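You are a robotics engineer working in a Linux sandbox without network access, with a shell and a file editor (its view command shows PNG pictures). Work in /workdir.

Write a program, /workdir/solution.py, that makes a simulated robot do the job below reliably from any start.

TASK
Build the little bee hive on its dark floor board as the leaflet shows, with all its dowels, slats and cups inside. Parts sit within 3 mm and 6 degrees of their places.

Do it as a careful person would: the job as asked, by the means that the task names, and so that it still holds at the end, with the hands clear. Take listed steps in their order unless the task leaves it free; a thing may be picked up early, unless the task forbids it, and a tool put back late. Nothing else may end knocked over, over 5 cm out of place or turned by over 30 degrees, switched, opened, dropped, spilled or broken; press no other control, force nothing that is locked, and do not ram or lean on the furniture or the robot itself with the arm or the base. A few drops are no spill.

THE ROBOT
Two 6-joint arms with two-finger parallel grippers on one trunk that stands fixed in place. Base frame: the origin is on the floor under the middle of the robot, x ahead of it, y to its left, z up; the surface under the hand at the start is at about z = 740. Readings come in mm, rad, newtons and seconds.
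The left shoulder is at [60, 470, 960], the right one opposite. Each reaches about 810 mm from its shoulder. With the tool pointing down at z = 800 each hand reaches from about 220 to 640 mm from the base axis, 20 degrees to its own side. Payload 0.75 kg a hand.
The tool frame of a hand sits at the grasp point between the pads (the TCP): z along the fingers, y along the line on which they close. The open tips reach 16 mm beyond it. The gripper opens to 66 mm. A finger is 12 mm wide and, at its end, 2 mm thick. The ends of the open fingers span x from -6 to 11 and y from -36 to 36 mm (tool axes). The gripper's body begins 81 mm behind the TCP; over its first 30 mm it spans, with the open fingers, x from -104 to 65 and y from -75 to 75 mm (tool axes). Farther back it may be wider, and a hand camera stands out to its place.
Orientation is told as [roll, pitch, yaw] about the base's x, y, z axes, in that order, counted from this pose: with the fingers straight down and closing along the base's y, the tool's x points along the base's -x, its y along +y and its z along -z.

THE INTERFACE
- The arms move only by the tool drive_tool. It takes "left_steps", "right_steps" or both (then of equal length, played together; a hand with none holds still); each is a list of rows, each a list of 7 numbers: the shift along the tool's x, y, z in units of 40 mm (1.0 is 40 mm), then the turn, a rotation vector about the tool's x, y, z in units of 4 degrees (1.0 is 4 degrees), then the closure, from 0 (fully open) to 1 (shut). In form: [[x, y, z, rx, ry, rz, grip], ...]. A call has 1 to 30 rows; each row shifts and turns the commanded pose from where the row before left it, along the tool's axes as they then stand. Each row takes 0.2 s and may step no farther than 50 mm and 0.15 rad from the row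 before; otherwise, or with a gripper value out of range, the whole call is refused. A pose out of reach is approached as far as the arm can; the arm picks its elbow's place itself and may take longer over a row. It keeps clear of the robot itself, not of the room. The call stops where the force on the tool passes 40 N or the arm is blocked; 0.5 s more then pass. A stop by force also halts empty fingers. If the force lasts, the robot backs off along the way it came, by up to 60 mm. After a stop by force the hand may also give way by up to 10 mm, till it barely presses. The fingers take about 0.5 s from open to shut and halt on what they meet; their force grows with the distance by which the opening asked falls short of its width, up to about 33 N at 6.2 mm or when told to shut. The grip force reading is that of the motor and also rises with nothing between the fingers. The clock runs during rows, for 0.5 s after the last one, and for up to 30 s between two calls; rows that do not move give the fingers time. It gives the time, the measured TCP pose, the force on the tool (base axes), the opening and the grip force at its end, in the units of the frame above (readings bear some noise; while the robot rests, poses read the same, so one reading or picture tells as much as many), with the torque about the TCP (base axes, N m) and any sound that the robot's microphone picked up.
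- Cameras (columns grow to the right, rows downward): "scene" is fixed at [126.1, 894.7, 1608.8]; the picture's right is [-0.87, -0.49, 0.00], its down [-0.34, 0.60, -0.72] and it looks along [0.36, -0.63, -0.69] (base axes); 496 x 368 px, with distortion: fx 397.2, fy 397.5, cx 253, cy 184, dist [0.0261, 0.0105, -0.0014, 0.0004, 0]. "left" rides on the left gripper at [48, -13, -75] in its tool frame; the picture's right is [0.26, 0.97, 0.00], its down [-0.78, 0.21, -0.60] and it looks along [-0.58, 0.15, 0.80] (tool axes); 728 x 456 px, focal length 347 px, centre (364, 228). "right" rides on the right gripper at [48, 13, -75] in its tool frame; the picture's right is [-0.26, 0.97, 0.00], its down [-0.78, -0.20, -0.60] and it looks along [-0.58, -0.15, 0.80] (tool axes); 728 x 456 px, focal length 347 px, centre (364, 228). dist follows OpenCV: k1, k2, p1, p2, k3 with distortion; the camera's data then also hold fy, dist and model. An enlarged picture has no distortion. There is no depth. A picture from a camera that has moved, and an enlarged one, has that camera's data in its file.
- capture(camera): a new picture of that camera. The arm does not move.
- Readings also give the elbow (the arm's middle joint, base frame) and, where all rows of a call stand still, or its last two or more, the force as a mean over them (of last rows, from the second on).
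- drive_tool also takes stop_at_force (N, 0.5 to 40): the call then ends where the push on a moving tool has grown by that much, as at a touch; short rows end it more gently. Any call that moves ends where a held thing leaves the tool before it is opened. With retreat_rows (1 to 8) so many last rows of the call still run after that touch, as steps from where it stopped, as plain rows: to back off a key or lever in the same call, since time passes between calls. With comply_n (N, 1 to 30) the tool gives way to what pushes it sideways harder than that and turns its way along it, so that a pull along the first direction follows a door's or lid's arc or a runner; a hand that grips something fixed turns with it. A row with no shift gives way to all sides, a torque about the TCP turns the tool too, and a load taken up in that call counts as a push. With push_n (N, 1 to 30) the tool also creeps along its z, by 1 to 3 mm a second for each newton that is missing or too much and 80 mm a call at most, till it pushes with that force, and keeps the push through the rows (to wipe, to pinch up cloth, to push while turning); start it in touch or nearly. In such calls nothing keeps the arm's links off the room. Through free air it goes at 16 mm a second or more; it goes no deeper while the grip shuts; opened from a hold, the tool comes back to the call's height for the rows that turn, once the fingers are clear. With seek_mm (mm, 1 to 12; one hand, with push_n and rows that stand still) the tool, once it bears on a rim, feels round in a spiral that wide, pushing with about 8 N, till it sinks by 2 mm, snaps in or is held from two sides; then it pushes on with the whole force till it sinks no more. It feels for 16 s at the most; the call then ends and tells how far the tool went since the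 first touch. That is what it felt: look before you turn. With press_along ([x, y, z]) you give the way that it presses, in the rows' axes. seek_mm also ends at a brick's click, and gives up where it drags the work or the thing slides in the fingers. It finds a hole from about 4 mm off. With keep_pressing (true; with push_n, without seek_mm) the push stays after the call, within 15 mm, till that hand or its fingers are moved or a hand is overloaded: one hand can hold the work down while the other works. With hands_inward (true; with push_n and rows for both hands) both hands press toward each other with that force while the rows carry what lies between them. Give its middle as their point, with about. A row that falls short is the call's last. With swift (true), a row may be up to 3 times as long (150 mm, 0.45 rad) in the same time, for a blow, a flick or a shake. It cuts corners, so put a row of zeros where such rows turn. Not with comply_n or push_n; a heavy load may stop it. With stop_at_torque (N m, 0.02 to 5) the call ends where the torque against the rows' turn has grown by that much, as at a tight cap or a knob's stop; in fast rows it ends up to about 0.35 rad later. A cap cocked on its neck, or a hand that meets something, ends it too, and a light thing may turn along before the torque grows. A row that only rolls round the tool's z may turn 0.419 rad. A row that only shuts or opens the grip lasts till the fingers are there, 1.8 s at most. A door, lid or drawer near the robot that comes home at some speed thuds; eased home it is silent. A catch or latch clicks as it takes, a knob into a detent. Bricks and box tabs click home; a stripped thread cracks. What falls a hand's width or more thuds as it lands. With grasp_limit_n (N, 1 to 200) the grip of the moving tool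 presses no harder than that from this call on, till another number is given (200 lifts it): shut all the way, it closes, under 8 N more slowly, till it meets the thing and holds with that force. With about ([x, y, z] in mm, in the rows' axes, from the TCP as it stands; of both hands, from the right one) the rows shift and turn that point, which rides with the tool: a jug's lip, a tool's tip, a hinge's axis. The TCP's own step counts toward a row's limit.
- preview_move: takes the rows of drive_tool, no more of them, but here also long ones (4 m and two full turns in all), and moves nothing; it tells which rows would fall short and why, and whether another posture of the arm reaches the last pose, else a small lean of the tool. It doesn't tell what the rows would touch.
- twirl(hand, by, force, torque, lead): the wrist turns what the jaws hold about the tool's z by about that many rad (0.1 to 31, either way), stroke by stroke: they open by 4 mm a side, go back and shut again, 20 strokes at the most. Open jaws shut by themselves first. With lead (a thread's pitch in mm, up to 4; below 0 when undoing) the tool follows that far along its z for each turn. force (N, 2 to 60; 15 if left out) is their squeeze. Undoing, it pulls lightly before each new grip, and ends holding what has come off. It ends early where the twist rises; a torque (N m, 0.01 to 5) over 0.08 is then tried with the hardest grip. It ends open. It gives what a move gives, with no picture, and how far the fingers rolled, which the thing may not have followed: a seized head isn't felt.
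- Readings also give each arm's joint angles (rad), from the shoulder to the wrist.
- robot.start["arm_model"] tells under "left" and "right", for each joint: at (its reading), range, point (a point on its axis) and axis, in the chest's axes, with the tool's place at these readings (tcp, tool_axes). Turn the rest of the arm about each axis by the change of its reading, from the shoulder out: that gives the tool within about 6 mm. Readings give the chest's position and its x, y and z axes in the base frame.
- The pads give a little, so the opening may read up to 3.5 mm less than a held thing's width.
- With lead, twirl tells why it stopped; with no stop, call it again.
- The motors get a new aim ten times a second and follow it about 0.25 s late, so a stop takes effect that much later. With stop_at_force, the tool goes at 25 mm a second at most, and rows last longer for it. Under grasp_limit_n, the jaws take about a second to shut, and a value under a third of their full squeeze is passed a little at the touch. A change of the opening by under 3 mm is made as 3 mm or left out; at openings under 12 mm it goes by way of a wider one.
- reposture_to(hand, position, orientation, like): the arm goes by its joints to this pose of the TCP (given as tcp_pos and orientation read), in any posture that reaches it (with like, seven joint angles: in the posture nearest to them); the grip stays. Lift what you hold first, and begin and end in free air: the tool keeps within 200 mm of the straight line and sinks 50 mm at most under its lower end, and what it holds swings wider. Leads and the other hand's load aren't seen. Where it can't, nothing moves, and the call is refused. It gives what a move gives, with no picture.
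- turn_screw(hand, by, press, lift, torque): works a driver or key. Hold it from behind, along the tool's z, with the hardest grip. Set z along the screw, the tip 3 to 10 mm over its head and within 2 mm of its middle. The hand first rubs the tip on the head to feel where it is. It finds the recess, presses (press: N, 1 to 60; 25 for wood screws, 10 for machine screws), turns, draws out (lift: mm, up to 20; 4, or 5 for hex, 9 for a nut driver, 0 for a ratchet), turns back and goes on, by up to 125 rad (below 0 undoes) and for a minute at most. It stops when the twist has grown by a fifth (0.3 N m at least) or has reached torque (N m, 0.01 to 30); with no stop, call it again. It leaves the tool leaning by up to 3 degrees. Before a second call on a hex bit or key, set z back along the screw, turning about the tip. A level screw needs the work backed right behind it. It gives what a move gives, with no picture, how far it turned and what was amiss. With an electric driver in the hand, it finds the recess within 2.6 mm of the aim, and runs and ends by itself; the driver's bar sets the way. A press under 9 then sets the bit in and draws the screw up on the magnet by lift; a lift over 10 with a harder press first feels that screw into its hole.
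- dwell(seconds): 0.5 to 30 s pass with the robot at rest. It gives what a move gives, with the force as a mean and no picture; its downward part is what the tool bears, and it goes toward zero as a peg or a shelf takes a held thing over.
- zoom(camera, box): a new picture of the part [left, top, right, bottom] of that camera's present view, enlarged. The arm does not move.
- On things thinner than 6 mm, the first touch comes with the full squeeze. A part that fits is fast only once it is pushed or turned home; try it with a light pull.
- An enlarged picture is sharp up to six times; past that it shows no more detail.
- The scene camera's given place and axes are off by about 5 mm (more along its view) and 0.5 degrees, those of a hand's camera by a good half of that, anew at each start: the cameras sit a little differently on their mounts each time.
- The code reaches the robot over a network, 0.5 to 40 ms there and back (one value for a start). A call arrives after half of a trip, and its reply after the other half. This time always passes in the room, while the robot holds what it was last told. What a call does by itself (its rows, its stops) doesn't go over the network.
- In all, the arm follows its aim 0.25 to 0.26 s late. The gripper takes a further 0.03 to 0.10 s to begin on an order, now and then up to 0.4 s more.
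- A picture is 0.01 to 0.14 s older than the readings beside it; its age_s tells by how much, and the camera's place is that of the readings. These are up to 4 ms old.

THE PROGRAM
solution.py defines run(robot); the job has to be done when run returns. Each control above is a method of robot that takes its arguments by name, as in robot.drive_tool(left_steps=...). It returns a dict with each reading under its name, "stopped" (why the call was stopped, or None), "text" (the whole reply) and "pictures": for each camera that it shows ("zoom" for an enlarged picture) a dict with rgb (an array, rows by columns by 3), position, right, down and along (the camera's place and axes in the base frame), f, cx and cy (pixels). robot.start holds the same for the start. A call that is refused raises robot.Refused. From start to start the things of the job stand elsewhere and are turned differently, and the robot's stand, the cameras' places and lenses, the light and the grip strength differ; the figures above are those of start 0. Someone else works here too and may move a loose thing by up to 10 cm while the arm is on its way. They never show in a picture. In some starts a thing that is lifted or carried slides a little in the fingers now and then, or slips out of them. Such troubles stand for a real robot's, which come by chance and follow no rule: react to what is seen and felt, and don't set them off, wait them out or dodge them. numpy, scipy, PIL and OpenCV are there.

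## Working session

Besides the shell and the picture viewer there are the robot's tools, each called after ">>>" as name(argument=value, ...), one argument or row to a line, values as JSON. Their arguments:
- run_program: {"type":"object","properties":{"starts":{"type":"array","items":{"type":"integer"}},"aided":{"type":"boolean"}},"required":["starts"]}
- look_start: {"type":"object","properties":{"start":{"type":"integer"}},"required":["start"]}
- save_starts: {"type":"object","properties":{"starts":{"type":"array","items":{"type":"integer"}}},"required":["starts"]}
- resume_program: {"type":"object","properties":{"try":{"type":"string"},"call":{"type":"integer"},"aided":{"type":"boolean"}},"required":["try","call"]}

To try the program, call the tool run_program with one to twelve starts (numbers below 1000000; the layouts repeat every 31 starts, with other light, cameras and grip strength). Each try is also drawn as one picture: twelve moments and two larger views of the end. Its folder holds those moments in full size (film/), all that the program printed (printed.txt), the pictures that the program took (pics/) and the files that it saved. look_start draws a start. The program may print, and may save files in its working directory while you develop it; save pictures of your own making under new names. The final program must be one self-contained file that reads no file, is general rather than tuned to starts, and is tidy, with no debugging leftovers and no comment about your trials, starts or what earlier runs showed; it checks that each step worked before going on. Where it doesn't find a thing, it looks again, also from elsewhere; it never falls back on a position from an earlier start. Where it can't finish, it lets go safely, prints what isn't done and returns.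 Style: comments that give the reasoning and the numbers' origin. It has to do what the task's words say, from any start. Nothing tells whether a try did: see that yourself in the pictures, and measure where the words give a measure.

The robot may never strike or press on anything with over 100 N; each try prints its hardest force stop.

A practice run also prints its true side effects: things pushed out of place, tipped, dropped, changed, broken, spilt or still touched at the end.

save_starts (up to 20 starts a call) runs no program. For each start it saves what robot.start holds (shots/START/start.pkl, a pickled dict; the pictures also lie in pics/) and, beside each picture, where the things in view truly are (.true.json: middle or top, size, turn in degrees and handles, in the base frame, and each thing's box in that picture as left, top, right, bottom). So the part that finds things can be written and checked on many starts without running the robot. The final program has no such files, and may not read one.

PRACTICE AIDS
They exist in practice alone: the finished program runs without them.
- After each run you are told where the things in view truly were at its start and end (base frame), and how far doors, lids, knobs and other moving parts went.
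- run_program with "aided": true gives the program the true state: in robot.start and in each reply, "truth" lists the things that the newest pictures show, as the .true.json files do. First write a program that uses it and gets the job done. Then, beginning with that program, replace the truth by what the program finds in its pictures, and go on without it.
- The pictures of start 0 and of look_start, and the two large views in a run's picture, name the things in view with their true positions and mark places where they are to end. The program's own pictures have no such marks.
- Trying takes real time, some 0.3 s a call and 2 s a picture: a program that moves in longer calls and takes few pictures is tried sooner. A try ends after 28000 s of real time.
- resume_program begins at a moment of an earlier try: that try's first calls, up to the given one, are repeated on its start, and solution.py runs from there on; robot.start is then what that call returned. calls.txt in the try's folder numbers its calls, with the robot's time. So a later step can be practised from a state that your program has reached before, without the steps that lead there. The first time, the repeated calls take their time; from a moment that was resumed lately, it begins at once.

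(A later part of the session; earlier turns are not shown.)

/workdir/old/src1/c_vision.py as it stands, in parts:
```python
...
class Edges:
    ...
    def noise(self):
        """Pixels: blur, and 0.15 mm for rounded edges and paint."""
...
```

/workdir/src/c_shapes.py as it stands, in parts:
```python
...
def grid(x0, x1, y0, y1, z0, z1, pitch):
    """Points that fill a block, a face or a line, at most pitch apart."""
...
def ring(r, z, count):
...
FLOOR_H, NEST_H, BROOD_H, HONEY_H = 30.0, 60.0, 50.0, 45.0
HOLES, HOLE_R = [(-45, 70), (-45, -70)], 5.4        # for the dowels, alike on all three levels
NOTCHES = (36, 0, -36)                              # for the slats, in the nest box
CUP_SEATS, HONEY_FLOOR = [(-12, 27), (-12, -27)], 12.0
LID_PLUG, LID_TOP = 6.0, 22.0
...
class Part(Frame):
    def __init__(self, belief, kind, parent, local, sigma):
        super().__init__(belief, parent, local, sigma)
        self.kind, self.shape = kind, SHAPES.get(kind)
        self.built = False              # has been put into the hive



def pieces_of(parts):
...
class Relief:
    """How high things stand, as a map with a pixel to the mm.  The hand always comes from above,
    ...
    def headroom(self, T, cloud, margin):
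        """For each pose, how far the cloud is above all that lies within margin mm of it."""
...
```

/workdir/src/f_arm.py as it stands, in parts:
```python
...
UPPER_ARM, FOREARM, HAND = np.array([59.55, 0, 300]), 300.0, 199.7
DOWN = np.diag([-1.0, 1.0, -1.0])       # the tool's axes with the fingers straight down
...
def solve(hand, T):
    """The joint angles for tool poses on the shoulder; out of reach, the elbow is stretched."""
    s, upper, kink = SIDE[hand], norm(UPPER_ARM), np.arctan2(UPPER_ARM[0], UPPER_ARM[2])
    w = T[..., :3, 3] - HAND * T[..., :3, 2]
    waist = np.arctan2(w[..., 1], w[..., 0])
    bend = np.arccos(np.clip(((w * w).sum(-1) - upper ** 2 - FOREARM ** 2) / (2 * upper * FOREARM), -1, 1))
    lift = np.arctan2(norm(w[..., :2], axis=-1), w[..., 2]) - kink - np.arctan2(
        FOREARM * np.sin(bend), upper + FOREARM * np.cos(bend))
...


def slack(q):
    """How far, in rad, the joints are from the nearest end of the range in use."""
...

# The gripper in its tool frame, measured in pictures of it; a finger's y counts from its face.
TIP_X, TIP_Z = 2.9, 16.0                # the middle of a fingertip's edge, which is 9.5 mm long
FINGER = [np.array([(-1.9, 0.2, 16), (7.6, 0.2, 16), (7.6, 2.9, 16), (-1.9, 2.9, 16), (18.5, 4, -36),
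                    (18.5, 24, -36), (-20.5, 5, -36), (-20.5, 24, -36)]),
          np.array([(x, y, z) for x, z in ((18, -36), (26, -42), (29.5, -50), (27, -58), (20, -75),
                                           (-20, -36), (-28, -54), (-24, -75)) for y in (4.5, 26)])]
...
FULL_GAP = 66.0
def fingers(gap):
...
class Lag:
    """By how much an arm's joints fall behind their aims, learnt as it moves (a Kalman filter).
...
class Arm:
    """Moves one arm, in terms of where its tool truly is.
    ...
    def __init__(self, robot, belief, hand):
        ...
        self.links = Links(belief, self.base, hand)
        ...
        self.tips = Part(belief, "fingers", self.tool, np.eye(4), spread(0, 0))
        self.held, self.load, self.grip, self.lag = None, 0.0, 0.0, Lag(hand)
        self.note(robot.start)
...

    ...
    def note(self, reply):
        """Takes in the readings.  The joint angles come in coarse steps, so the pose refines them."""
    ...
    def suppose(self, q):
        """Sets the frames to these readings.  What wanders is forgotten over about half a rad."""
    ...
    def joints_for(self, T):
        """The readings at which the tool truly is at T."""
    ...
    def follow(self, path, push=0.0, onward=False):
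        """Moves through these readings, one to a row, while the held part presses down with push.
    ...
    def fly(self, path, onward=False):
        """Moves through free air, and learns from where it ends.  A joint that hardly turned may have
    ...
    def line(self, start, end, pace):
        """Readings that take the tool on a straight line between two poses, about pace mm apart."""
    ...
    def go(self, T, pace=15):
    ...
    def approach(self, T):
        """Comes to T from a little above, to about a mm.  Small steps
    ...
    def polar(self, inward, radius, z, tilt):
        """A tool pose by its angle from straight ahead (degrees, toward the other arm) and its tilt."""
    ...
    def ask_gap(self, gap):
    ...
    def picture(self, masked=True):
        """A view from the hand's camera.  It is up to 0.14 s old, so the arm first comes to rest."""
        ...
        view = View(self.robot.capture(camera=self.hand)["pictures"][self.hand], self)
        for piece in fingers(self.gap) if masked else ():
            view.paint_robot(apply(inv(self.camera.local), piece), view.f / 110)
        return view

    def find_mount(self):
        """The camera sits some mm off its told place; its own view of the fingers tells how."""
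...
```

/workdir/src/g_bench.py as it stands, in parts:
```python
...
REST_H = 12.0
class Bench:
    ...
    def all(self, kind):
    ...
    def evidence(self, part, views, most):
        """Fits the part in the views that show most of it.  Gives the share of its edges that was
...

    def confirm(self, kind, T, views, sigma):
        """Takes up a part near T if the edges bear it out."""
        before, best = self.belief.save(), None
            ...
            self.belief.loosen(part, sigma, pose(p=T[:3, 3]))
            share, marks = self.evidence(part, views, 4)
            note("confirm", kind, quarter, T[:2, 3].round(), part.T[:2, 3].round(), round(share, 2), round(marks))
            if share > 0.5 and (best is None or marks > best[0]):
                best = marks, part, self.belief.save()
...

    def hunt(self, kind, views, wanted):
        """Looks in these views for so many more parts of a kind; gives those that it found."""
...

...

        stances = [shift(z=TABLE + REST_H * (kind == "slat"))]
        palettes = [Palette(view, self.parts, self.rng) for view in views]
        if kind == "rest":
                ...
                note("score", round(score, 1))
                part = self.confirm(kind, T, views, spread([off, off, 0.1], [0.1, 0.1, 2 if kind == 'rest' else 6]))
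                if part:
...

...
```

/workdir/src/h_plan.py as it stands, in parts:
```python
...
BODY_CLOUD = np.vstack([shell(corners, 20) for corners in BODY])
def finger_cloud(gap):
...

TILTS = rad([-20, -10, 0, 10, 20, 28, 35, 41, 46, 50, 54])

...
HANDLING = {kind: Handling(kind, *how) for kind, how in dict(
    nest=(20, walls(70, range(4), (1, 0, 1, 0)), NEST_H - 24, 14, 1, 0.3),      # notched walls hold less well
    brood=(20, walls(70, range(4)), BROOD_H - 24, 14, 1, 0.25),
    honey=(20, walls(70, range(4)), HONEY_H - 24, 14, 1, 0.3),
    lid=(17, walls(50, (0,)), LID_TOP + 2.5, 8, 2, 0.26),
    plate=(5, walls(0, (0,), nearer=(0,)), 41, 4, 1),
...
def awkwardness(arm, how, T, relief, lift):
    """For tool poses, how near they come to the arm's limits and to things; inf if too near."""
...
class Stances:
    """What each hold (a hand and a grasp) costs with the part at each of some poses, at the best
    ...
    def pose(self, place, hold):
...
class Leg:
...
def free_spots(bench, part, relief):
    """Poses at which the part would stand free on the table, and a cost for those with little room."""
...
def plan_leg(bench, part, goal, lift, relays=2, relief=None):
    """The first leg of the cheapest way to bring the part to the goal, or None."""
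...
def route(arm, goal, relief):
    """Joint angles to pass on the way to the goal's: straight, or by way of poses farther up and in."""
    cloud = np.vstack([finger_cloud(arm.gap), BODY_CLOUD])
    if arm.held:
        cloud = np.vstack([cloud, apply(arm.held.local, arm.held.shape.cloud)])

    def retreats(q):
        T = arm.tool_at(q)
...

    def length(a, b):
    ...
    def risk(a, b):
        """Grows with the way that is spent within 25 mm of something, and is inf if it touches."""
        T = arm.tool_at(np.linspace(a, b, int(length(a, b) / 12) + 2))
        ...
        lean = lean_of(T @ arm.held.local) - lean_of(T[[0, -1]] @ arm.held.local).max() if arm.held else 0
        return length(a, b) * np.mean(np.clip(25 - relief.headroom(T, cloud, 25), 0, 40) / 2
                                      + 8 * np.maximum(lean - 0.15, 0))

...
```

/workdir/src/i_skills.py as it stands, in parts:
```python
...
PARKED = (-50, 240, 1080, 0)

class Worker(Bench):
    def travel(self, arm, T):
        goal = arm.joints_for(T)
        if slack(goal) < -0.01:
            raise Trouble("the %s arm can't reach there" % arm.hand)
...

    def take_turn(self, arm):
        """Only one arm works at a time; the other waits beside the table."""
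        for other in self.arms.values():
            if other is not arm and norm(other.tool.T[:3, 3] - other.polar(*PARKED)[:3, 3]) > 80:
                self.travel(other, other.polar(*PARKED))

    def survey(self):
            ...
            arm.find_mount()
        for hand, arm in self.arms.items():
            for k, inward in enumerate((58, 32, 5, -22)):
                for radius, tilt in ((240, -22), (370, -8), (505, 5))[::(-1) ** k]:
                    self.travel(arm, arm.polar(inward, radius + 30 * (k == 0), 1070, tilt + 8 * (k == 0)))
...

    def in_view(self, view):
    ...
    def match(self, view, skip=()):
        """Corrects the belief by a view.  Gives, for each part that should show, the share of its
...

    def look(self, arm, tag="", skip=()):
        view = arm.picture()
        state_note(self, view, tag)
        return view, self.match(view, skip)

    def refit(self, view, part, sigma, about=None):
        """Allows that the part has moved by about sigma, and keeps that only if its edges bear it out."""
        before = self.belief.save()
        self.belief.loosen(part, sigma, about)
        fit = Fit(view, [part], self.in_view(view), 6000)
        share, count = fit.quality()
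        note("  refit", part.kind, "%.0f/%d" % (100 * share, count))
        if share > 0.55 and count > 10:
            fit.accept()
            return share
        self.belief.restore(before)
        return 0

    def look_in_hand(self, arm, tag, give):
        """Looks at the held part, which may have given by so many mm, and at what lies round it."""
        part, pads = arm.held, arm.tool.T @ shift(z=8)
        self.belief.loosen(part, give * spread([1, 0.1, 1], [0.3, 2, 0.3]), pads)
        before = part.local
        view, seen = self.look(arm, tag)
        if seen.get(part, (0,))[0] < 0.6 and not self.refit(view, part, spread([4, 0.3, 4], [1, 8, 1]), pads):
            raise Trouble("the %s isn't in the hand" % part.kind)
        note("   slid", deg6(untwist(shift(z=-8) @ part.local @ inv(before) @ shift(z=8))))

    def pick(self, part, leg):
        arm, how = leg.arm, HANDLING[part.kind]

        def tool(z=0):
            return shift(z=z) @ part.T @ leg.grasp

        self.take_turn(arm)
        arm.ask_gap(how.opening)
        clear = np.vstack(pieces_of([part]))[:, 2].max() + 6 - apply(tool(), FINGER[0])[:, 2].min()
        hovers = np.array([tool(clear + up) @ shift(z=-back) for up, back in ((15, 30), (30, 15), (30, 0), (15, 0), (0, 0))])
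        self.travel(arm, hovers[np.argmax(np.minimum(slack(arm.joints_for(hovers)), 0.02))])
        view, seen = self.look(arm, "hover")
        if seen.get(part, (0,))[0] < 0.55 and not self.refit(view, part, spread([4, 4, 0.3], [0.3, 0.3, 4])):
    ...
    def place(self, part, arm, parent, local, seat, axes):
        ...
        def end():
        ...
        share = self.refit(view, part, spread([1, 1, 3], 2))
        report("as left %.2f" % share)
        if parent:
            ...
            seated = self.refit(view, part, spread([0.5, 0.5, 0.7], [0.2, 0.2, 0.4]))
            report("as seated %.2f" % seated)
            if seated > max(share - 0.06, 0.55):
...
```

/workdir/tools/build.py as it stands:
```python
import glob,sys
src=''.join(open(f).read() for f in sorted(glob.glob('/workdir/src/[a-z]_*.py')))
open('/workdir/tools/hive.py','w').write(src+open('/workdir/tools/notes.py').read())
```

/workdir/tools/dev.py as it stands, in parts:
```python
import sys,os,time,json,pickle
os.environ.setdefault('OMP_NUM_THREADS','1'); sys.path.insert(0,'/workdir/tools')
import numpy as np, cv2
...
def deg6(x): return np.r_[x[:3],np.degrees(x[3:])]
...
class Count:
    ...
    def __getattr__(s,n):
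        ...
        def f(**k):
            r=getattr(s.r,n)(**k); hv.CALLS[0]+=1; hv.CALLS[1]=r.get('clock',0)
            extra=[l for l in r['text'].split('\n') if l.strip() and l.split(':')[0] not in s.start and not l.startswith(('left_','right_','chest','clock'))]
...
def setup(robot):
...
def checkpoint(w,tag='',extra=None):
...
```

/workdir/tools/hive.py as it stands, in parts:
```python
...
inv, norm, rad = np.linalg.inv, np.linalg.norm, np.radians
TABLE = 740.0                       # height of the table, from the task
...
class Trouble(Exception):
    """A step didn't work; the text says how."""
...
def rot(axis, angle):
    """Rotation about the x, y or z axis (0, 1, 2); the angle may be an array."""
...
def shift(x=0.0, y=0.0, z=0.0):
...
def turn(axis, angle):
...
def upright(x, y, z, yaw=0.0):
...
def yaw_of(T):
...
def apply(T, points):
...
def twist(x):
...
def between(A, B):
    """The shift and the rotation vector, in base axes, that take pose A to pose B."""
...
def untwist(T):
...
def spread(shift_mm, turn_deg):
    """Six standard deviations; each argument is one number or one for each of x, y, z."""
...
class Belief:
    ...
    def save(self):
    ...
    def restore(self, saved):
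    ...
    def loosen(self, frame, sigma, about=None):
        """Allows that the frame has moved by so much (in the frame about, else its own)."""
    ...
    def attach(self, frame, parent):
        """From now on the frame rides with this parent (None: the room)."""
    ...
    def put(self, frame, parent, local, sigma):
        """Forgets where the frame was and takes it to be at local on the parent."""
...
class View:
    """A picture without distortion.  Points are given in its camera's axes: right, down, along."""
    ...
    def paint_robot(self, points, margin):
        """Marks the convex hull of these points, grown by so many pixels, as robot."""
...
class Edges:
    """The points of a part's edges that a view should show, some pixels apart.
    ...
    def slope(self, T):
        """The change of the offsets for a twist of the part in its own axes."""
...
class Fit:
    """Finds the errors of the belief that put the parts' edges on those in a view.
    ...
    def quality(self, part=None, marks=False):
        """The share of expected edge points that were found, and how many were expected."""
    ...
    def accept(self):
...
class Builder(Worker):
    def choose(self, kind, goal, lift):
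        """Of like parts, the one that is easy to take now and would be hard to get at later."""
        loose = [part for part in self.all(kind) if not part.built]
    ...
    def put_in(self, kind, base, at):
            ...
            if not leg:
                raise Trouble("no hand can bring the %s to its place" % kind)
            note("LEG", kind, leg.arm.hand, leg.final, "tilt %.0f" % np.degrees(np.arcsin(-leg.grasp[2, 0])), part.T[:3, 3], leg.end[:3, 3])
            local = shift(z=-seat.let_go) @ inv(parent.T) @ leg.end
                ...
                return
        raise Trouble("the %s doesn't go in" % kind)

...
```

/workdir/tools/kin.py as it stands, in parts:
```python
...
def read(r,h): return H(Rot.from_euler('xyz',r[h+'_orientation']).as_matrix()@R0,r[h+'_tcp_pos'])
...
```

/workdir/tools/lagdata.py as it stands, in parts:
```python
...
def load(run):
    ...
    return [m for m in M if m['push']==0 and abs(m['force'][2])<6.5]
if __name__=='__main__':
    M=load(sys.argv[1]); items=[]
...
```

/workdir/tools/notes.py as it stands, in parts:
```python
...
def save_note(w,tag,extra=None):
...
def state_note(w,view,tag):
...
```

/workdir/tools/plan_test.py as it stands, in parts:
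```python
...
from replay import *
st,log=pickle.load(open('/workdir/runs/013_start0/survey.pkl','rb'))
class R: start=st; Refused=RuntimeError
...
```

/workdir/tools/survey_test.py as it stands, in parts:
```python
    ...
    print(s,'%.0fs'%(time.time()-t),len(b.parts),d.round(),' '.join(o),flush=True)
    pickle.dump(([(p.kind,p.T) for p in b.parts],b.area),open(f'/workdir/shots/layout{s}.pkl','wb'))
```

```bash
cd /workdir && python3 - <<'E'
p='src/f_arm.py'; s=open(p).read()
s=s.replace('''(2 * upper * FOREARM), -1, 1))''','''(2 * upper * FOREARM), -1, 0.997))''')
s=s.replace('''        for piece in fingers(self.gap) if masked else ():
            view.paint_robot(apply(inv(self.camera.local), piece), view.f / 110)
        return view''','''        for piece in fingers(self.gap) if masked else ():
            view.paint_robot(apply(inv(self.camera.local), piece), view.f / 110)
        if masked and self.gap > FULL_GAP - 2:
            self.open_view = view       # tells what the open fingers hide
        return view''')
s=s.replace("self.held, self.load, self.grip, self.lag = None, 0.0, 0.0, Lag(hand)","self.held, self.load, self.grip, self.lag, self.open_view = None, 0.0, 0.0, Lag(hand), None")
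open(p,'w').write(s)

p='src/c_shapes.py'; s=open(p).read()
s=s.replace('''        self.built = False              # has been put into the hive

''','''        self.built = kind == "floor"    # belongs to the hive
        self.lost = False               # isn't where it is believed to be
''')
open(p,'w').write(s)

p='src/g_bench.py'; s=open(p).read()
s=s.replace('''    def confirm(self, kind, T, views, sigma):
        """Takes up a part near T if the edges bear it out."""''','''    def confirm(self, kind, T, views, sigma, former):
        """Takes up a part near T if the edges bear it out.  In doubt it is turned as it was before."""''')
s=s.replace('''            share, marks = self.evidence(part, views, 4)
''','''            share, marks = self.evidence(part, views, 4)
            marks += 0 if former is None else 10 * part.T[:3, 0] @ former[:3, 0]
''')
s=s.replace('''    def hunt(self, kind, views, wanted):''','''    def hunt(self, kind, views, wanted, stances=None, former=None):''')
s=s.replace('''        stances = [shift(z=TABLE + REST_H * (kind == "slat"))]
''','''        stances = stances or [shift(z=TABLE + REST_H * (kind == "slat"))]
''')
s=s.replace('''2 if kind == 'rest' else 6]))''','''2 if kind == 'rest' else 6]), former)''')
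open(p,'w').write(s)

p='src/h_plan.py'; s=open(p).read()
s=s.replace('''TILTS = rad(''','''def hand_cloud(arm):
    """Points all over the hand and under what it holds, in the tool frame."""
    held = [apply(arm.held.local, arm.held.shape.cloud)] if arm.held else []
    return np.vstack([finger_cloud(arm.gap), BODY_CLOUD, *held])


TILTS = rad(''')
s=s.replace('''    cloud = np.vstack([finger_cloud(arm.gap), BODY_CLOUD])
    if arm.held:
        cloud = np.vstack([cloud, apply(arm.held.local, arm.held.shape.cloud)])

    def retreats''','''    cloud = hand_cloud(arm)

    def retreats''')
s=s.replace('''        """Grows with the way that is spent within 25 mm of something, and is inf if it touches."""''','''        """Grows with the way that is spent within 25 mm of something, or so low that a box that has
        been moved could be met, or with the part leaning; it is inf if the way touches something."""''')
s=s.replace('''        return length(a, b) * np.mean(np.clip(25 - relief.headroom(T, cloud, 25), 0, 40) / 2
''','''        low = TABLE + NEST_H + 10 - apply(T, cloud)[..., 2].min(1)
        return length(a, b) * np.mean(np.clip(25 - relief.headroom(T, cloud, 25), 0, 40) / 2 + np.clip(low, 0, 10) / 4
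''')
s+='''

def vantages(arm, part, at, distance, relief, others):
    """Tool poses from which the open hand's camera looks at a point, with their costs: how many mm
    of doubt a picture would leave of the part's place, and a little for the arm's way."""
    out = at - arm.base.T[:3, 3]
    heading, tilt, side, row = np.array(list(itertools.product(
        np.arctan2(out[1], out[0]) + rad([-45, 0, 45]), rad(range(-25, 55, 15)), rad([-30, 0, 30]), (-0.45, -0.15)))).T
    R = rot(2, heading) @ rot(1, -tilt) @ rot(0, side) @ DOWN
    ahead = np.c_[0 * row, row, 1 + 0 * row] * (distance / np.hypot(1, row))[:, None]       # in the upper half
    T = pose(R, at - (R @ apply(arm.camera.local, ahead)[..., None])[..., 0])
    q = arm.joints_for(T)
    good = (slack(q) > 0.08) & (relief.headroom(T, np.vstack([finger_cloud(FULL_GAP), BODY_CLOUD]), 20) > 20)
    size = np.ptp(part.shape.points, axis=0).max() / 2

    def doubt(T):
        back = inv(T @ arm.camera.local)
        e = Edges(arm.open_view, part, {p: back @ p.T for p in [part, *others]}, 8)
        J = e.slope(back @ part.T) / e.noise[:, None]
        return np.sqrt(inv(J.T @ J / 4 + np.diag(spread(3, 3) ** -2)).diagonal() @ [1, 1, 4, size ** 2, size ** 2, 0])

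    return [(doubt(T) + 0.1 * norm(q - arm.q), arm, T) for T, q in zip(T[good], q[good])]
'''
open(p,'w').write(s)

p='src/i_skills.py'; s=open(p).read()
a=s.index('    def look(self, arm'); 
s=s[:a]+'''    def look(self, arm, tag="", skip=()):
        """Takes a picture and matches it.  A part that plainly isn't there is noted as lost."""
        def hive_share(seen):
            shares, counts = np.array([(0.6, 10), *(seen[part] for part in seen if part.built)]).T
            return shares @ counts / counts.sum()

        view, floor = arm.picture(), self.all("floor")[0]
        state_note(self, view, tag)
        before = self.belief.save()
        seen = self.match(view, skip)
        if hive_share(seen) < 0.55:         # the hive may have been pushed along
            after = self.belief.save()
            self.belief.restore(before)
            self.belief.loosen(floor, spread([6, 6, 0], [0, 0, 2.5]))
            again = self.match(view, skip)
            if hive_share(again) > 0.62:
                seen = again
            else:
                self.belief.restore(after)
        for part, (share, count) in seen.items():
            if part is not arm.held and not part.built and count > 25:
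                part.lost = share < (0.55 if part.lost else 0.35)
        floor.lost = hive_share(seen) < 0.4 or floor.lost and hive_share(seen) < 0.65
        return view, seen

    def refit(self, view, part, sigma, about=None):
        """Allows that the part has moved by about sigma, and keeps that only if its edges bear it out."""
        before = self.belief.save()
        self.belief.loosen(part, sigma, about)
        fit = Fit(view, [part], self.in_view(view), 6000)
        share, count = fit.quality()
        note("  refit", part.kind, "%.0f/%d" % (100 * share, count))
        if share > 0.55 and count > 10:
            fit.accept()
            return share
        self.belief.restore(before)
        return 0

    def look_in_hand(self, arm, tag, give):
        """Looks at the held part, which may have given by so many mm, and at what lies round it."""
        part, pads = arm.held, arm.tool.T @ shift(z=8)
        self.belief.loosen(part, give * spread([1, 0.1, 1], [0.3, 2, 0.3]), pads)
        before = part.local
        view, seen = self.look(arm, tag)
        if seen.get(part, (0,))[0] < 0.6 and not self.refit(view, part, spread([4, 0.3, 4], [1, 8, 1]), pads):
            raise Trouble("the %s isn't in the hand as it was taken" % part.kind)
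        note("   slid", deg6(untwist(shift(z=-8) @ part.local @ inv(before) @ shift(z=8))))

    def rise(self, arm, clear=12):
        """Goes straight up till the hand and what it holds are clear of all that is near."""
        up = clear - self.relief([arm.held]).headroom(arm.tool.T[None], hand_cloud(arm), 4)[0]
        if up > 0:
            arm.go(shift(z=up) @ arm.tool.T, 10)

    def go_to_see(self, part, at, distance, seen_from=()):
        """Takes a hand to where it sees the point best, and not from where it has been seen.  The
        hand at work is liked better than the one that is parked."""
        relief = self.relief()
        others = [p for p in self.parts if p is not part and norm(p.T[:3, 3] - at) < 250]
        eyes = np.reshape([view.T[:3, 3] for view in seen_from] + [[0, 0, 0]], (-1, 3))
        for arms in ([self.working], self.arms.values()):
            options = [option for arm in arms for option in vantages(arm, part, at, distance, relief, others)]
            if options:
                _, arm, T = min(options, key=lambda o: o[0] + 5 * np.exp(-(norm(eyes - o[2][:3, 3], axis=1).min() / 150) ** 2))
                self.take_turn(arm)
                arm.set_grip(FULL_GAP)
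                self.travel(arm, T)
                return arm
        raise Trouble("no hand can look at the %s" % part.kind)

    def search(self, part):
        """Finds a lost part anew.  The hive is known by its topmost big part."""
        group = [p for p in self.parts if p.built] if part.built else [part]
        sign = max(group, key=lambda p: (len(p.shape.points) > 800, p.T[2, 3]))
        former, views = sign.T, []
        for offset in [(0, 0, 0), (0, 0, 0), *ring(130, 0, 5)]:
            try:
                arm = self.go_to_see(sign, former[:3, 3] + offset, 330, views)
            except Trouble:
                continue
            views.append(self.look(arm, "search")[0])
            if not part.lost:
                return
            if len(views) > 1:
                levels = [former[2, 3]] if part.built else [TABLE, TABLE + REST_H][:1 + (part.kind == "slat")]
                known, before = self.parts, self.belief.save()
                self.parts = [p for p in known if p not in group]
                found = [p.T for p in self.hunt(sign.kind, views, 1, [shift(z=z) for z in levels], former)]
                self.belief.restore(before)
                self.parts = known
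                if found:
                    self.belief.put(part, None, found[0] @ inv(sign.T) @ part.T, spread([2, 2, 0.3], [0.2, 0.2, 1]))
                    part.lost = False
                    note("FOUND", part.kind, deg6(between(former, found[0])))
                    return
        raise Trouble("the %s can't be found" % part.kind)

    def pick(self, part, leg):
        arm, how = leg.arm, HANDLING[part.kind]

        def tool(z=0):
            return shift(z=z) @ part.T @ leg.grasp

        self.take_turn(arm)
        arm.ask_gap(how.opening)
        clear = np.vstack(pieces_of([part]))[:, 2].max() + 6 - apply(tool(), FINGER[0])[:, 2].min()
        hovers = np.array([tool(clear + up) @ shift(z=-back) for up, back in ((15, 30), (30, 15), (30, 0), (15, 0), (0, 0))])
        self.travel(arm, hovers[np.argmax(np.minimum(slack(arm.joints_for(hovers)), 0.02))])
        view, seen = self.look(arm, "hover")
        part.lost = seen.get(part, (0,))[0] < 0.55 and not self.refit(view, part, spread([4, 4, 0.3], [0.3, 0.3, 4]))
        if any(p.lost for p in self.parts):
            raise Trouble("something isn't where it was")
        arm.go(tool(clear + 12), 20)
        for attempt in range(4):
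            for _ in range(3):
                arm.approach(tool(clear))
                off = between(tool(clear), arm.tool.T)
                note(" near", deg6(off))
                if norm(off[:2]) < 2.5:
                    break
            arm.fly(arm.line(tool(clear), tool(), 7), onward=True)
            if attempt == 0:
                self.look(arm, "down")
            off = between(tool(), arm.tool.T)
            note(" down", deg6(off), arm.force)
            if part.lost:
                raise Trouble("the %s isn't between the fingers" % part.kind)
            if norm(off[:2]) < 2.5 and abs(off[2]) < 2.2:
                break
            arm.go(tool(clear))
        else:
            raise Trouble("the fingers don't get down round the %s" % part.kind)
        off = untwist(inv(arm.tool.T) @ tool())
        arm.set_grip(0, grasp_limit_n=how.squeeze)
        note(" gap", arm.gap, deg6(between(tool(), arm.tool.T)))
        if abs(arm.gap - how.width + 1) > 3:
            part.lost = True
            raise Trouble("the fingers missed the %s" % part.kind)
        self.belief.put(part, arm.tool, twist(off * [1, 0, 1, 0, 1, 0]) @ inv(leg.grasp), spread(0, 0))
        self.belief.loosen(part, spread([0.5, 0.3, 0.7], [0.6, 0.5, 0.6]), arm.tool.T @ shift(z=8))
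        arm.held, arm.load = part, how.kg
        arm.go(shift(z=30) @ arm.tool.T, 10)
        self.look_in_hand(arm, "lifted", 0.8)

    def let_go(self, arm, parent):
        """Eases the arm where it stands, so that it doesn't spring when the fingers open."""
        part = arm.held
        self.belief.attach(part, parent)
        arm.held, arm.way = None, 0 * arm.way
        arm.follow([arm.q])
        arm.set_grip(HANDLING[part.kind].opening)
        self.rise(arm)

    def set_down(self, arm, end):
        """Stands the held part on the table."""
        part = arm.held

        def tool(z):
            return shift(z=z) @ end @ inv(part.local)

        self.travel(arm, tool(25))
        self.look_in_hand(arm, "over", 0.4)
        arm.approach(tool(4))
        arm.follow(arm.line(tool(4), tool(0), 2), 3, onward=True)
        note(" set", deg6(between(end, part.T)), arm.force)
        self.let_go(arm, None)
        self.belief.put(part, None, upright(*part.T[:2, 3], TABLE, yaw_of(part.T)), spread([1.5, 1.5, 0.2], [0.1, 0.1, 1]))
'''
s=s.replace('''class Worker(Bench):
''','''class Worker(Bench):
    working = None          # the arm whose turn it is

''')
s=s.replace('''        for other in self.arms.values():
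            if other is not arm and''','''        self.working = arm
        for other in self.arms.values():
            if other is not arm and''')
s=s.replace('''        for hand, arm in self.arms.items():
            for k, inward''','''        for hand, arm in self.arms.items():
            self.working = arm
            for k, inward''')
open(p,'w').write(s)
E
cat > src/j_job.py <<'E'


# ---------------------------------------------------------------------------------------------
# The job
# ---------------------------------------------------------------------------------------------

class Seat:
    """How a kind of part goes into its place, which is depth mm below the rim.

    The hand can't be aimed as finely as most parts fit.  So the part comes down off centre and
    leaning (degrees: its +x and its +y side are lower), with its low edge surely inside, and is
    swept across till that edge catches.  A move is x, y, the lowest corner's height over the rim
    and a turn in degrees.  Each way can be mirrored in x and y.
    """

    def __init__(self, depth, lean=(0, 0), moves=((0, 0, 0, 0),), mirrors=(), over=None, let_go=0, within=2.2, stir=False):
        self.depth, self.over, self.let_go, self.within, self.stir = depth, over or (0, 0, depth + 20), let_go, within, stir
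        self.ways = [(turn(1, rad(lean[0] * x)) @ turn(0, rad(-lean[1] * y)), np.multiply(moves, (x, y, 1, rad(x * y))))
                     for x, y in mirrors or [(1, 1)]]


CORNERS = list(itertools.product((1, -1), repeat=2))
DOWEL_DEPTH, PUSH = 13.3, 5.0
BOX = Seat(30 - DOWEL_DEPTH, within=1.4, stir=True)
SEATS = dict(
    nest=BOX, brood=BOX, honey=BOX, dowel=Seat(DOWEL_DEPTH, within=1.4, stir=True),
    # The plate is laid against the wall first.  It drops the last 17 mm: no finger fits behind it.
    plate=Seat(26, (-3, 4), [(-4, -4, 3, 0), (3.5, -4, 3, 0), (3.5, -4, 0, 0), (3, 4, -1, 0), (2, 1, -2, 0)],
               CORNERS[:2], over=(-12, 0, 46), let_go=17),
    # A slat's low end finds its notch, then the notch's end; then the high end is swung into its own.
    slat=Seat(9, (2, 10), [(-4.5, -4.5, 0, 0), (-4.5, 2, -2, 1.2), (3.5, 0, -4, 1.4), (2, 2.5, -5, -1.4), (1, 1, -5, -0.3)],
              CORNERS),
    cup=Seat(5, (5, 5), [(-2.2, -2.2, 0, 0), (2.5, 2.5, -1, 0), (1, 1, -2, 0)], CORNERS, over=(0, 0, 52), stir=True),
    lid=Seat(LID_PLUG, (1.4, 1.4), [(-4, -4, 0, 0), (3.5, -3, -2, 0), (2, 4, -3, 0), (1, 1, -3, 0)], CORNERS),
    bung=Seat(14, (5, 5), [(-2, -2, 0, 0), (2.5, 2.5, -1, 0), (1, 1, -2, 0)], CORNERS, within=1.8, stir=True))


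def dowels(box, height):
    return [("dowel", box, (x, y, height - DOWEL_DEPTH)) for x, y in HOLES[::-1]]


STEPS = [*dowels("floor", FLOOR_H), ("nest", "floor", (0, 0, FLOOR_H)), ("plate", "nest", (-83, 0, 4)),
         *[("slat", "nest", (0, y, NEST_H - 9)) for y in NOTCHES], *dowels("nest", NEST_H),
         ("brood", "nest", (0, 0, NEST_H)), *dowels("brood", BROOD_H), ("honey", "brood", (0, 0, BROOD_H)),
         *[("cup", "honey", (x, y, HONEY_FLOOR - 5)) for x, y in CUP_SEATS],
         ("lid", "honey", (0, 0, HONEY_H - LID_PLUG)), ("bung", "lid", (0, 0, LID_TOP - 14.5))]


class Fitting:
    """Puts the part that an arm holds into its place, which is local on the parent."""

    def __init__(self, worker, arm, parent, local):
        self.worker, self.arm, self.part, self.parent, self.local = worker, arm, arm.held, parent, local
        self.seat, self.floor, self.belief = SEATS[self.part.kind], worker.all("floor")[0], worker.belief
        cloud = self.part.shape.cloud
        self.foot = cloud[cloud[:, 2] < 4] * [1, 1, 0] @ local[:3, :3].T       # in the parent's axes
        self.spin = pose(local[:3, :3])

    def place(self):
        return self.parent.T @ pose(p=self.local[:3, 3])

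    def tool(self, x=0, y=0, z=0, yaw=0, lean=np.eye(4)):
        return self.place() @ upright(x, y, z, yaw) @ lean @ self.spin @ inv(self.part.local)

    def now(self):
        """The part's pose against its place."""
        return inv(self.place()) @ self.part.T @ inv(self.spin)

    def height(self):
        return apply(self.now(), self.foot)[:, 2].max()

    def report(self, tag, T=None):
        off = untwist(self.now() if T is None else self.now() @ inv(inv(self.place()) @ T @ self.part.local @ inv(self.spin)))
        note(" " + tag, deg6(off), "F", self.arm.force, "h %.1f" % self.height())

    def press(self, poses, push=PUSH):
        self.arm.follow(np.vstack([self.arm.line(a, b, 2) for a, b in zip(poses, poses[1:])]), push, onward=True)

    def poses(self, way, above=0):
        lean, moves = way
        rim = self.seat.depth - apply(lean, self.foot)[:, 2].min()
        return [self.tool(x, y, rim + z + above, yaw, lean) for x, y, z, yaw in moves]

    def ways(self):
        """The ways that the arm can take, those with the most room first."""
        arm, relief, rated = self.arm, self.worker.relief([self.part]), []
        for way in self.seat.ways:
            T = np.array(self.poses(way) + self.poses(way, 15)[:1])
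            room = min(relief.headroom(T, finger_cloud(arm.gap), 2).min(), relief.headroom(T, BODY_CLOUD, 6).min())
            rated.append((min(slack(arm.joints_for(T)).min(), 0.2) + min(room, 5) / 50, way))
        rated.sort(key=lambda entry: -entry[0])
        note(" ways", np.array([r for r, _ in rated]) * 100)
        return [way for rating, way in rated if rating > min(0.1, rated[0][0] - 0.05)]

    def shake(self):
        """Pushing may have moved the hive on the table, and each box on its dowels."""
        for part in self.worker.parts:
            if part.built and len(part.shape.points) > 800:
                self.belief.loosen(part, spread([1, 1, 0], [0, 0, 0.4]) * (1 if part is self.floor else 0.6))

    def attempt(self, way):
        arm, seat = self.arm, self.seat
        arm.go(self.poses(way, 15)[0])
        for k in range(5):
            arm.approach(self.poses(way, 3)[0])
            if k == 0:
                self.worker.look_in_hand(arm, "rim", 0.2)
            start, corners = self.poses(way, 3)[0], self.foot @ self.spin[:3, :3]
            self.report("rim", start)
            if norm((apply(self.part.T, corners) - apply(start @ self.part.local, corners))[:, :2], axis=1).max() < seat.within:
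                break
        poses, free = [start, *self.poses(way)], np.count_nonzero(way[1][:, 2] > 0)
        if free:
            self.press(poses[:free + 1], 0)
        self.press(poses[free:])
        self.report("swept")
        inside = self.tool(z=max(seat.depth - 3, seat.let_go))
        self.press([poses[-1], inside])
        self.report("in")
        for r in (2.5, 4, 5.5) if seat.stir else ():
            if self.now()[2, 3] > seat.depth - 2.5:
                self.press([inside, *(self.tool(*p) for p in ring(r, seat.depth - 1, 8)[[*range(8), 0]]), inside])
                self.report("stirred")
        if self.now()[2, 3] < seat.depth - 1.5:
            self.press([inside, self.tool(z=seat.let_go)])
        self.shake()
        self.worker.look_in_hand(arm, "home", 1.0)
        self.report("home")
        return self.height() < seat.let_go + min((seat.depth - seat.let_go) / 2, 5) and norm(self.now()[:2, 3]) < 3.5

    def centre(self):
        """A box has some play on its dowels, which mustn't add up from level to level: it is nudged
        till it stands square over the floor board."""
        aim, last = np.zeros(3), self.tool()
        for _ in range(8):
            T = inv(self.floor.T) @ self.part.T @ inv(self.spin)
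            off = np.r_[T[:2, 3], yaw_of(T)]
            note(" centre", off * [1, 1, 57.3], "aim", aim * [1, 1, 57.3])
            if norm(off * [1, 1, 70]) < 1:
                break
            aim = np.clip(aim - 0.7 * off, [-3, -3, -0.03], [3, 3, 0.03])
            self.press([last, last := self.tool(*aim[:2], 0, aim[2])], 0)

    def check(self):
        """Looks at the part from the side after letting go; tells whether it sits."""
        part, worker = self.part, self.worker
        size = np.ptp(part.shape.points, axis=0)
        self.belief.put(part, self.parent, self.local, spread(0, 0))
        arm = worker.go_to_see(part, apply(part.T, (0, 0, size[2] / 2)), max(150, 1.5 * size.max()))
        view, _ = worker.look(arm, "check", [part])
        before = self.belief.save()
        free = worker.refit(view, part, spread([1.5, 1.5, 3 + self.seat.let_go / 2], 3))
        self.report("as left %.2f" % free)
        astray, left = self.height() > 2.5 or norm(self.now()[:2, 3]) > 2.5, self.belief.save()
        self.belief.restore(before)
        seated = worker.refit(view, part, spread([0.8, 0.8, 0.3], [0.15, 0.15, 0.5] if size.max() > 100 else 1.5))
        self.report("as seated %.2f" % seated)
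        if seated and (not astray or seated > free - 0.03):
            return True
        self.belief.restore(left)
        part.lost = not free
        return bool(free) and not astray

    def run(self):
        arm, seat = self.arm, self.seat
        self.worker.travel(arm, self.tool(*seat.over))
        self.worker.look_in_hand(arm, "over", 0.4)
        if self.floor.lost:
            raise Trouble("the hive isn't where it was")
        ways = self.ways()
        for k in range(5):
            if self.attempt(ways[k % len(ways)]):
                if arm.load:
                    self.centre()
                self.worker.let_go(arm, self.parent)
                return self.check()
            arm.go(shift(z=seat.depth + 12 - self.now()[2, 3]) @ arm.tool.T, 8)
        raise Trouble("the %s doesn't go in" % self.part.kind)


class Builder(Worker):
    def choose(self, kind, goal, lift):
        """Of like parts, the one that is easy to take now and would be hard to get at later."""
        loose = [part for part in self.all(kind) if not part.built]
        hive = apply(self.all("floor")[0].T, grid(-80, 80, -80, 80, 0, 140, 1000))

        def cost(part):
            leg = plan_leg(self, part, goal, lift, 1)
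            later = Relief([hive, *pieces_of(other for other in self.parts if other is not part)])
            later = Stances(list(self.arms.values()), HANDLING[kind], part.T[None], later).cost.min()
            return (leg.cost if leg else 100) - min(later, 25) * (kind == "dowel")

        return min(loose, key=cost) if len(loose) > 1 else loose[0]

    def put_aside(self, arm):
        """Stands the held part on the nearest free spot that suits the grasp as it now is."""
        part, how, relief = arm.held, HANDLING[arm.held.kind], self.relief([arm.held])
        spots, tight = (x[:100000 // len(how.turns)] for x in free_spots(self, part, relief))
        spots, tight = (spots[:, None] @ how.turns).reshape(-1, 4, 4), np.repeat(tight, len(how.turns))
        cost = awkwardness(arm, how, spots @ inv(part.local), relief, 30) + tight
        cost += norm(spots[:, :3, 3] - part.T[:3, 3], axis=1) / 200
        if not np.isfinite(cost).any():
            raise Trouble("there is no room to set the %s down" % part.kind)
        self.set_down(arm, spots[np.argmin(cost)])

    def recover(self):
        """After trouble: gets the hand empty and clear."""
        arm = self.working
        if arm.held and arm.gap < HANDLING[arm.held.kind].width - 4:        # it has slipped out
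            self.belief.put(arm.held, None, upright(*arm.held.T[:2, 3], TABLE, yaw_of(arm.held.T)), spread(0, 0))
            arm.held.lost, arm.held = True, None
        if not arm.held and arm.grip == 1:
            arm.set_grip(arm.gap + 14)
        self.rise(arm)
        if arm.held:
            self.put_aside(arm)

    def put_in(self, kind, base, at):
        parent, seat, part, troubled = self.all(base)[0], SEATS[kind], None, False
        for _ in range(12):
            try:
                if troubled:
                    self.recover()
                    troubled = False
                for lost in [p for p in self.parts if p.lost]:
                    self.search(lost)
                goal, lift = parent.T @ shift(*at) @ shift(z=seat.let_go), seat.over[2] - seat.let_go
                part = part or self.choose(kind, goal, lift)
                leg = plan_leg(self, part, goal, lift)
                if not leg:
                    raise Trouble("no hand can bring the %s to its place" % kind)
                note("LEG", kind, leg.arm.hand, leg.final, "tilt %.0f" % np.degrees(np.arcsin(-leg.grasp[2, 0])), part.T[:3, 3], leg.end[:3, 3])
                local = shift(z=-seat.let_go) @ inv(parent.T) @ leg.end
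                self.pick(part, leg)
                save_note(self, "picked", (part, leg, parent, local))
                if not leg.final:
                    self.set_down(leg.arm, leg.end)
                elif Fitting(self, leg.arm, parent, local).run():
                    part.built = True
                    return
            except Trouble as trouble:
                note("TROUBLE", trouble)
                troubled, last = True, trouble
        raise Trouble("the %s isn't in its place" % kind)
E
cat > tools/dry.py <<'E'
"""dry run on a perfect robot without pictures"""
import sys,traceback; sys.path.insert(0,'/workdir/tools')
from dev import *
st,log=pickle.load(open('/workdir/runs/013_start0/survey.pkl','rb'))
class R: start=st; Refused=RuntimeError
def drive(self,aims,**k):
    self.q=self.wanted; self.suppose(self.q); hv.CALLS[0]+=1; hv.CALLS[1]+=len(aims)*.2+.5
def set_grip(self,gap,**k): self.gap=gap or self.expect
Arm.drive=drive; Arm.set_grip=set_grip
class Dry(Builder):
    def look(self,arm,tag='',skip=()): hv.CALLS[0]+=1; return None,{p:(.9,99) for p in self.parts}
    def refit(self,*a): return .9
    def recover(self): raise Exception('recover '+str(LAST[0]))
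    def pick(self,part,leg):
        leg.arm.expect=HANDLING[part.kind].width-1; leg.arm.gap=HANDLING[part.kind].opening
        self.txt+=leg.arm.hand[0].upper()+'%.0f'%np.degrees(np.arcsin(-leg.grasp[2,0])); super().pick(part,leg)
LAST=[None]; n0=hv.note
def nt(*a):
    if a[0]=='TROUBLE': LAST[0]=str(a[1])+' '+' '.join(l.split(',')[1]+l.split(',')[2] for l in traceback.format_exc().split('\n') if 'File' in l)
    n0(*a)
hv.note=nt
if __name__=='__main__':
  for s in map(int,sys.argv[1:]):
    if len(sys.argv)==2: hv.LOG=open('/tmp/dry.txt','w'); hv.move_note=lambda *a:None
    b=Dry(R()); t=time.time(); hv.CALLS[:]=0,0; b.txt=''
    L,b.area=pickle.load(open(f'/workdir/shots/layout{s}.pkl','rb'))
    for k,T in L: b.parts.append(Part(b.belief,k,None,T,spread(1,1)))
    for a in b.arms.values():
        a.q=a.joints_for(a.polar(*PARKED)); a.suppose(a.q); a.open_view=v=View(st['pictures'][a.hand],a); b.working=a
        for piece in fingers(66): v.paint_robot(apply(inv(a.camera.local),piece),v.f/110)
    try:
        for step in STEPS: b.txt+=' '+step[0][:2]; b.put_in(*step)
    except Exception as e: b.txt+=' '+str(e)+('' if 'recover' in str(e) else traceback.format_exc())
    print(s,'%.0fs'%(time.time()-t),hv.CALLS[0],'%.0f'%hv.CALLS[1],b.txt,flush=True)
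E
python3 tools/build.py && (python3 tools/dry.py 0 1 2 3 4 5 6 > /tmp/d1.txt & python3 tools/dry.py 7 8 9 10 11 13 14 15 > /tmp/d2.txt; wait; cat /tmp/d1.txt /tmp/d2.txt)
```

```text
0 36s 417 563  doL35 doL10 neL10 plL0 slL20 slL35 slR10L10 doL10 doL10 brL10 doL20 doL20 hoR50 cuR10L10 cuR10L10 liR10L10 buL10
1 23s 391 522  doL10 doL10 neL10 plL28 slL28 slL35 slR10L10 doL10 doL10 brL10 doL20 doL20 hoR41 cuL28 cuR10L10 liR50 buL20
2 58s 449 614  doL10 doL10 neL10 plL10 slR10L10 slR10L10 slR10L10 doL10 doL10 brL10 doL20 doL20 hoR50 cuR10L10 cuR10L10 liR10L10 buL10
3 43s 360 495  doR20 doL10 neL20 plL10 slR10L28 slR41 slR35 doL35 doL10 brL20 doL35 doL10 hoR35 cuR10L28 cuR10L35 recover there is no free way for the left arm  line 1886 in put_in  line 1824 in run  line 1797 in check  line 1548 in go_to_see  line 1416 in travel  line 1376 in route
4 43s 419 570  doR10 doL20 neL35 plR-10 slR10L35 slR10R35 slR-20 doR20 doL20 brL10R20 doL46 doL20 hoR41R20 cuR35 cuR28 liR35 buL46
5 45s 421 572  doL20 doL10 neL10 plL10 slR10L10 slR10L20 slR46 doL20 doL10 brL10 doL20 doL10 hoR35 cuR10L10 cuR10L20 liR46 buL20
6 23s 387 479  doL10 doL10 neL10 plL10 slL10 slL10 slL20 doL10 doL10 brL10 doL10 doL20 hoL28 cuL28 cuR10L20 liR20L35 buL10
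7 33s 420 562  doL28 doL10 neL41 plL10 slL35 slR10L20 slR46 doL28 doL10 brL10 doL28 doL10 hoR10R50 cuR10L28 cuR10L28 liR54 buL28
8 24s 403 540  doL10 doL10 neL10 plL10 slL10 slL20 slL20 doL20 doL20 brL10 doL20 doL20 hoR35L10 cuL20 cuR10L10 liR10L35 buL10
9 30s 390 508  doL35 doL10 neL10 plL10 slL20 slL20 slR10L10 doL10 doL10 brL10 doL10 doL20 hoR50 cuL35 cuR10L10 liR54 buL35
10 51s 479 653  doL28 doL10 neL20L20 plL10 slR20L20 slR20L28 slR20L35 doL28 doL10 brL41 doL28 doL10 hoR41L20 cuR10L28 cuR10L28 liR20L28 buL28
11 15s 376 491  doR20 doL10 neL28 plL0 slR41 slR35 slR35 doL28 doL10 brL10 doL28 doL10 hoR10R20 cuL20 cuR28 liR28 buL28
13 15s 376 497  doR10 doL10 neL20 plL10 slR41 slR35 slR20 doR20 doL10 brL10 doL28 doL10 hoR10R20 cuL28 cuR28 liR28 buL28
14 75s 438 600  doL28 doL10 neL20 plL10 slR10L20 slR10L28 slR46 doL28 doL10 brL10 doL28 doL20 hoR35L20 cuR10L28 cuR10L28 liR50 buL28
15 22s 388 504  doR10 doL20 neL35 plR20 slR41 slR35 slR-20 doR20 doL20 brL10L35 doL46 doL20 hoR10R20 cuR28 cuR28 liR28 buL41
```

```bash
cd /workdir && python3 - <<'E'
p='src/i_skills.py'; s=open(p).read()
s=s.replace('''        """Goes straight up till the hand and what it holds are clear of all that is near."""
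        up = clear - self.relief([arm.held]).headroom(arm.tool.T[None], hand_cloud(arm), 4)[0]
''','''        """Goes straight up till what the hand holds is clear of all that is near, or it could open."""
        cloud = np.vstack([hand_cloud(arm), *(finger_cloud(gap) for gap in (45, FULL_GAP) if not arm.held)])
        up = clear - self.relief([arm.held]).headroom(arm.tool.T[None], cloud, 5)[0]
''')
s=s.replace('''                self.take_turn(arm)
                arm.set_grip(FULL_GAP)
''','''                self.take_turn(arm)
                self.rise(arm, 6)
                arm.set_grip(FULL_GAP)
''')
open(p,'w').write(s)
E
python3 tools/build.py && python3 tools/dry.py 3 && cat > solution.py <<'E'
import sys; sys.path.insert(0,'/workdir/tools')
from dev import *
import traceback
def run(robot):
    R=setup(robot); w=Builder(R)
    try:
        w.survey(); checkpoint(w,'survey')
        for k,step in enumerate(STEPS):
            try: w.put_in(*step)
            except Trouble:
                note(traceback.format_exc()); checkpoint(w,'failed')
                if step[0] in ('nest','brood','honey','lid'): raise
                w.recover()
                for p in w.parts: p.lost=False
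            checkpoint(w,'step %d'%k)
        w.travel(w.working,w.working.polar(*PARKED))
    except Exception:
        note(traceback.format_exc()); checkpoint(w,'failed')
E
sed -i "s/hv.CALLS\[1\]=r.get('clock',0)/hv.CALLS[1]=r.get('clock',hv.CALLS[1])/" tools/dev.py
```

```text
3 45s 407 563  doR20 doL10 neL20 plL10 slR10L28 slR41 slR35 doL35 doL10 brL20 doL35 doL10 hoR35 cuR10L28 cuR10L35 liR41 buL35
```

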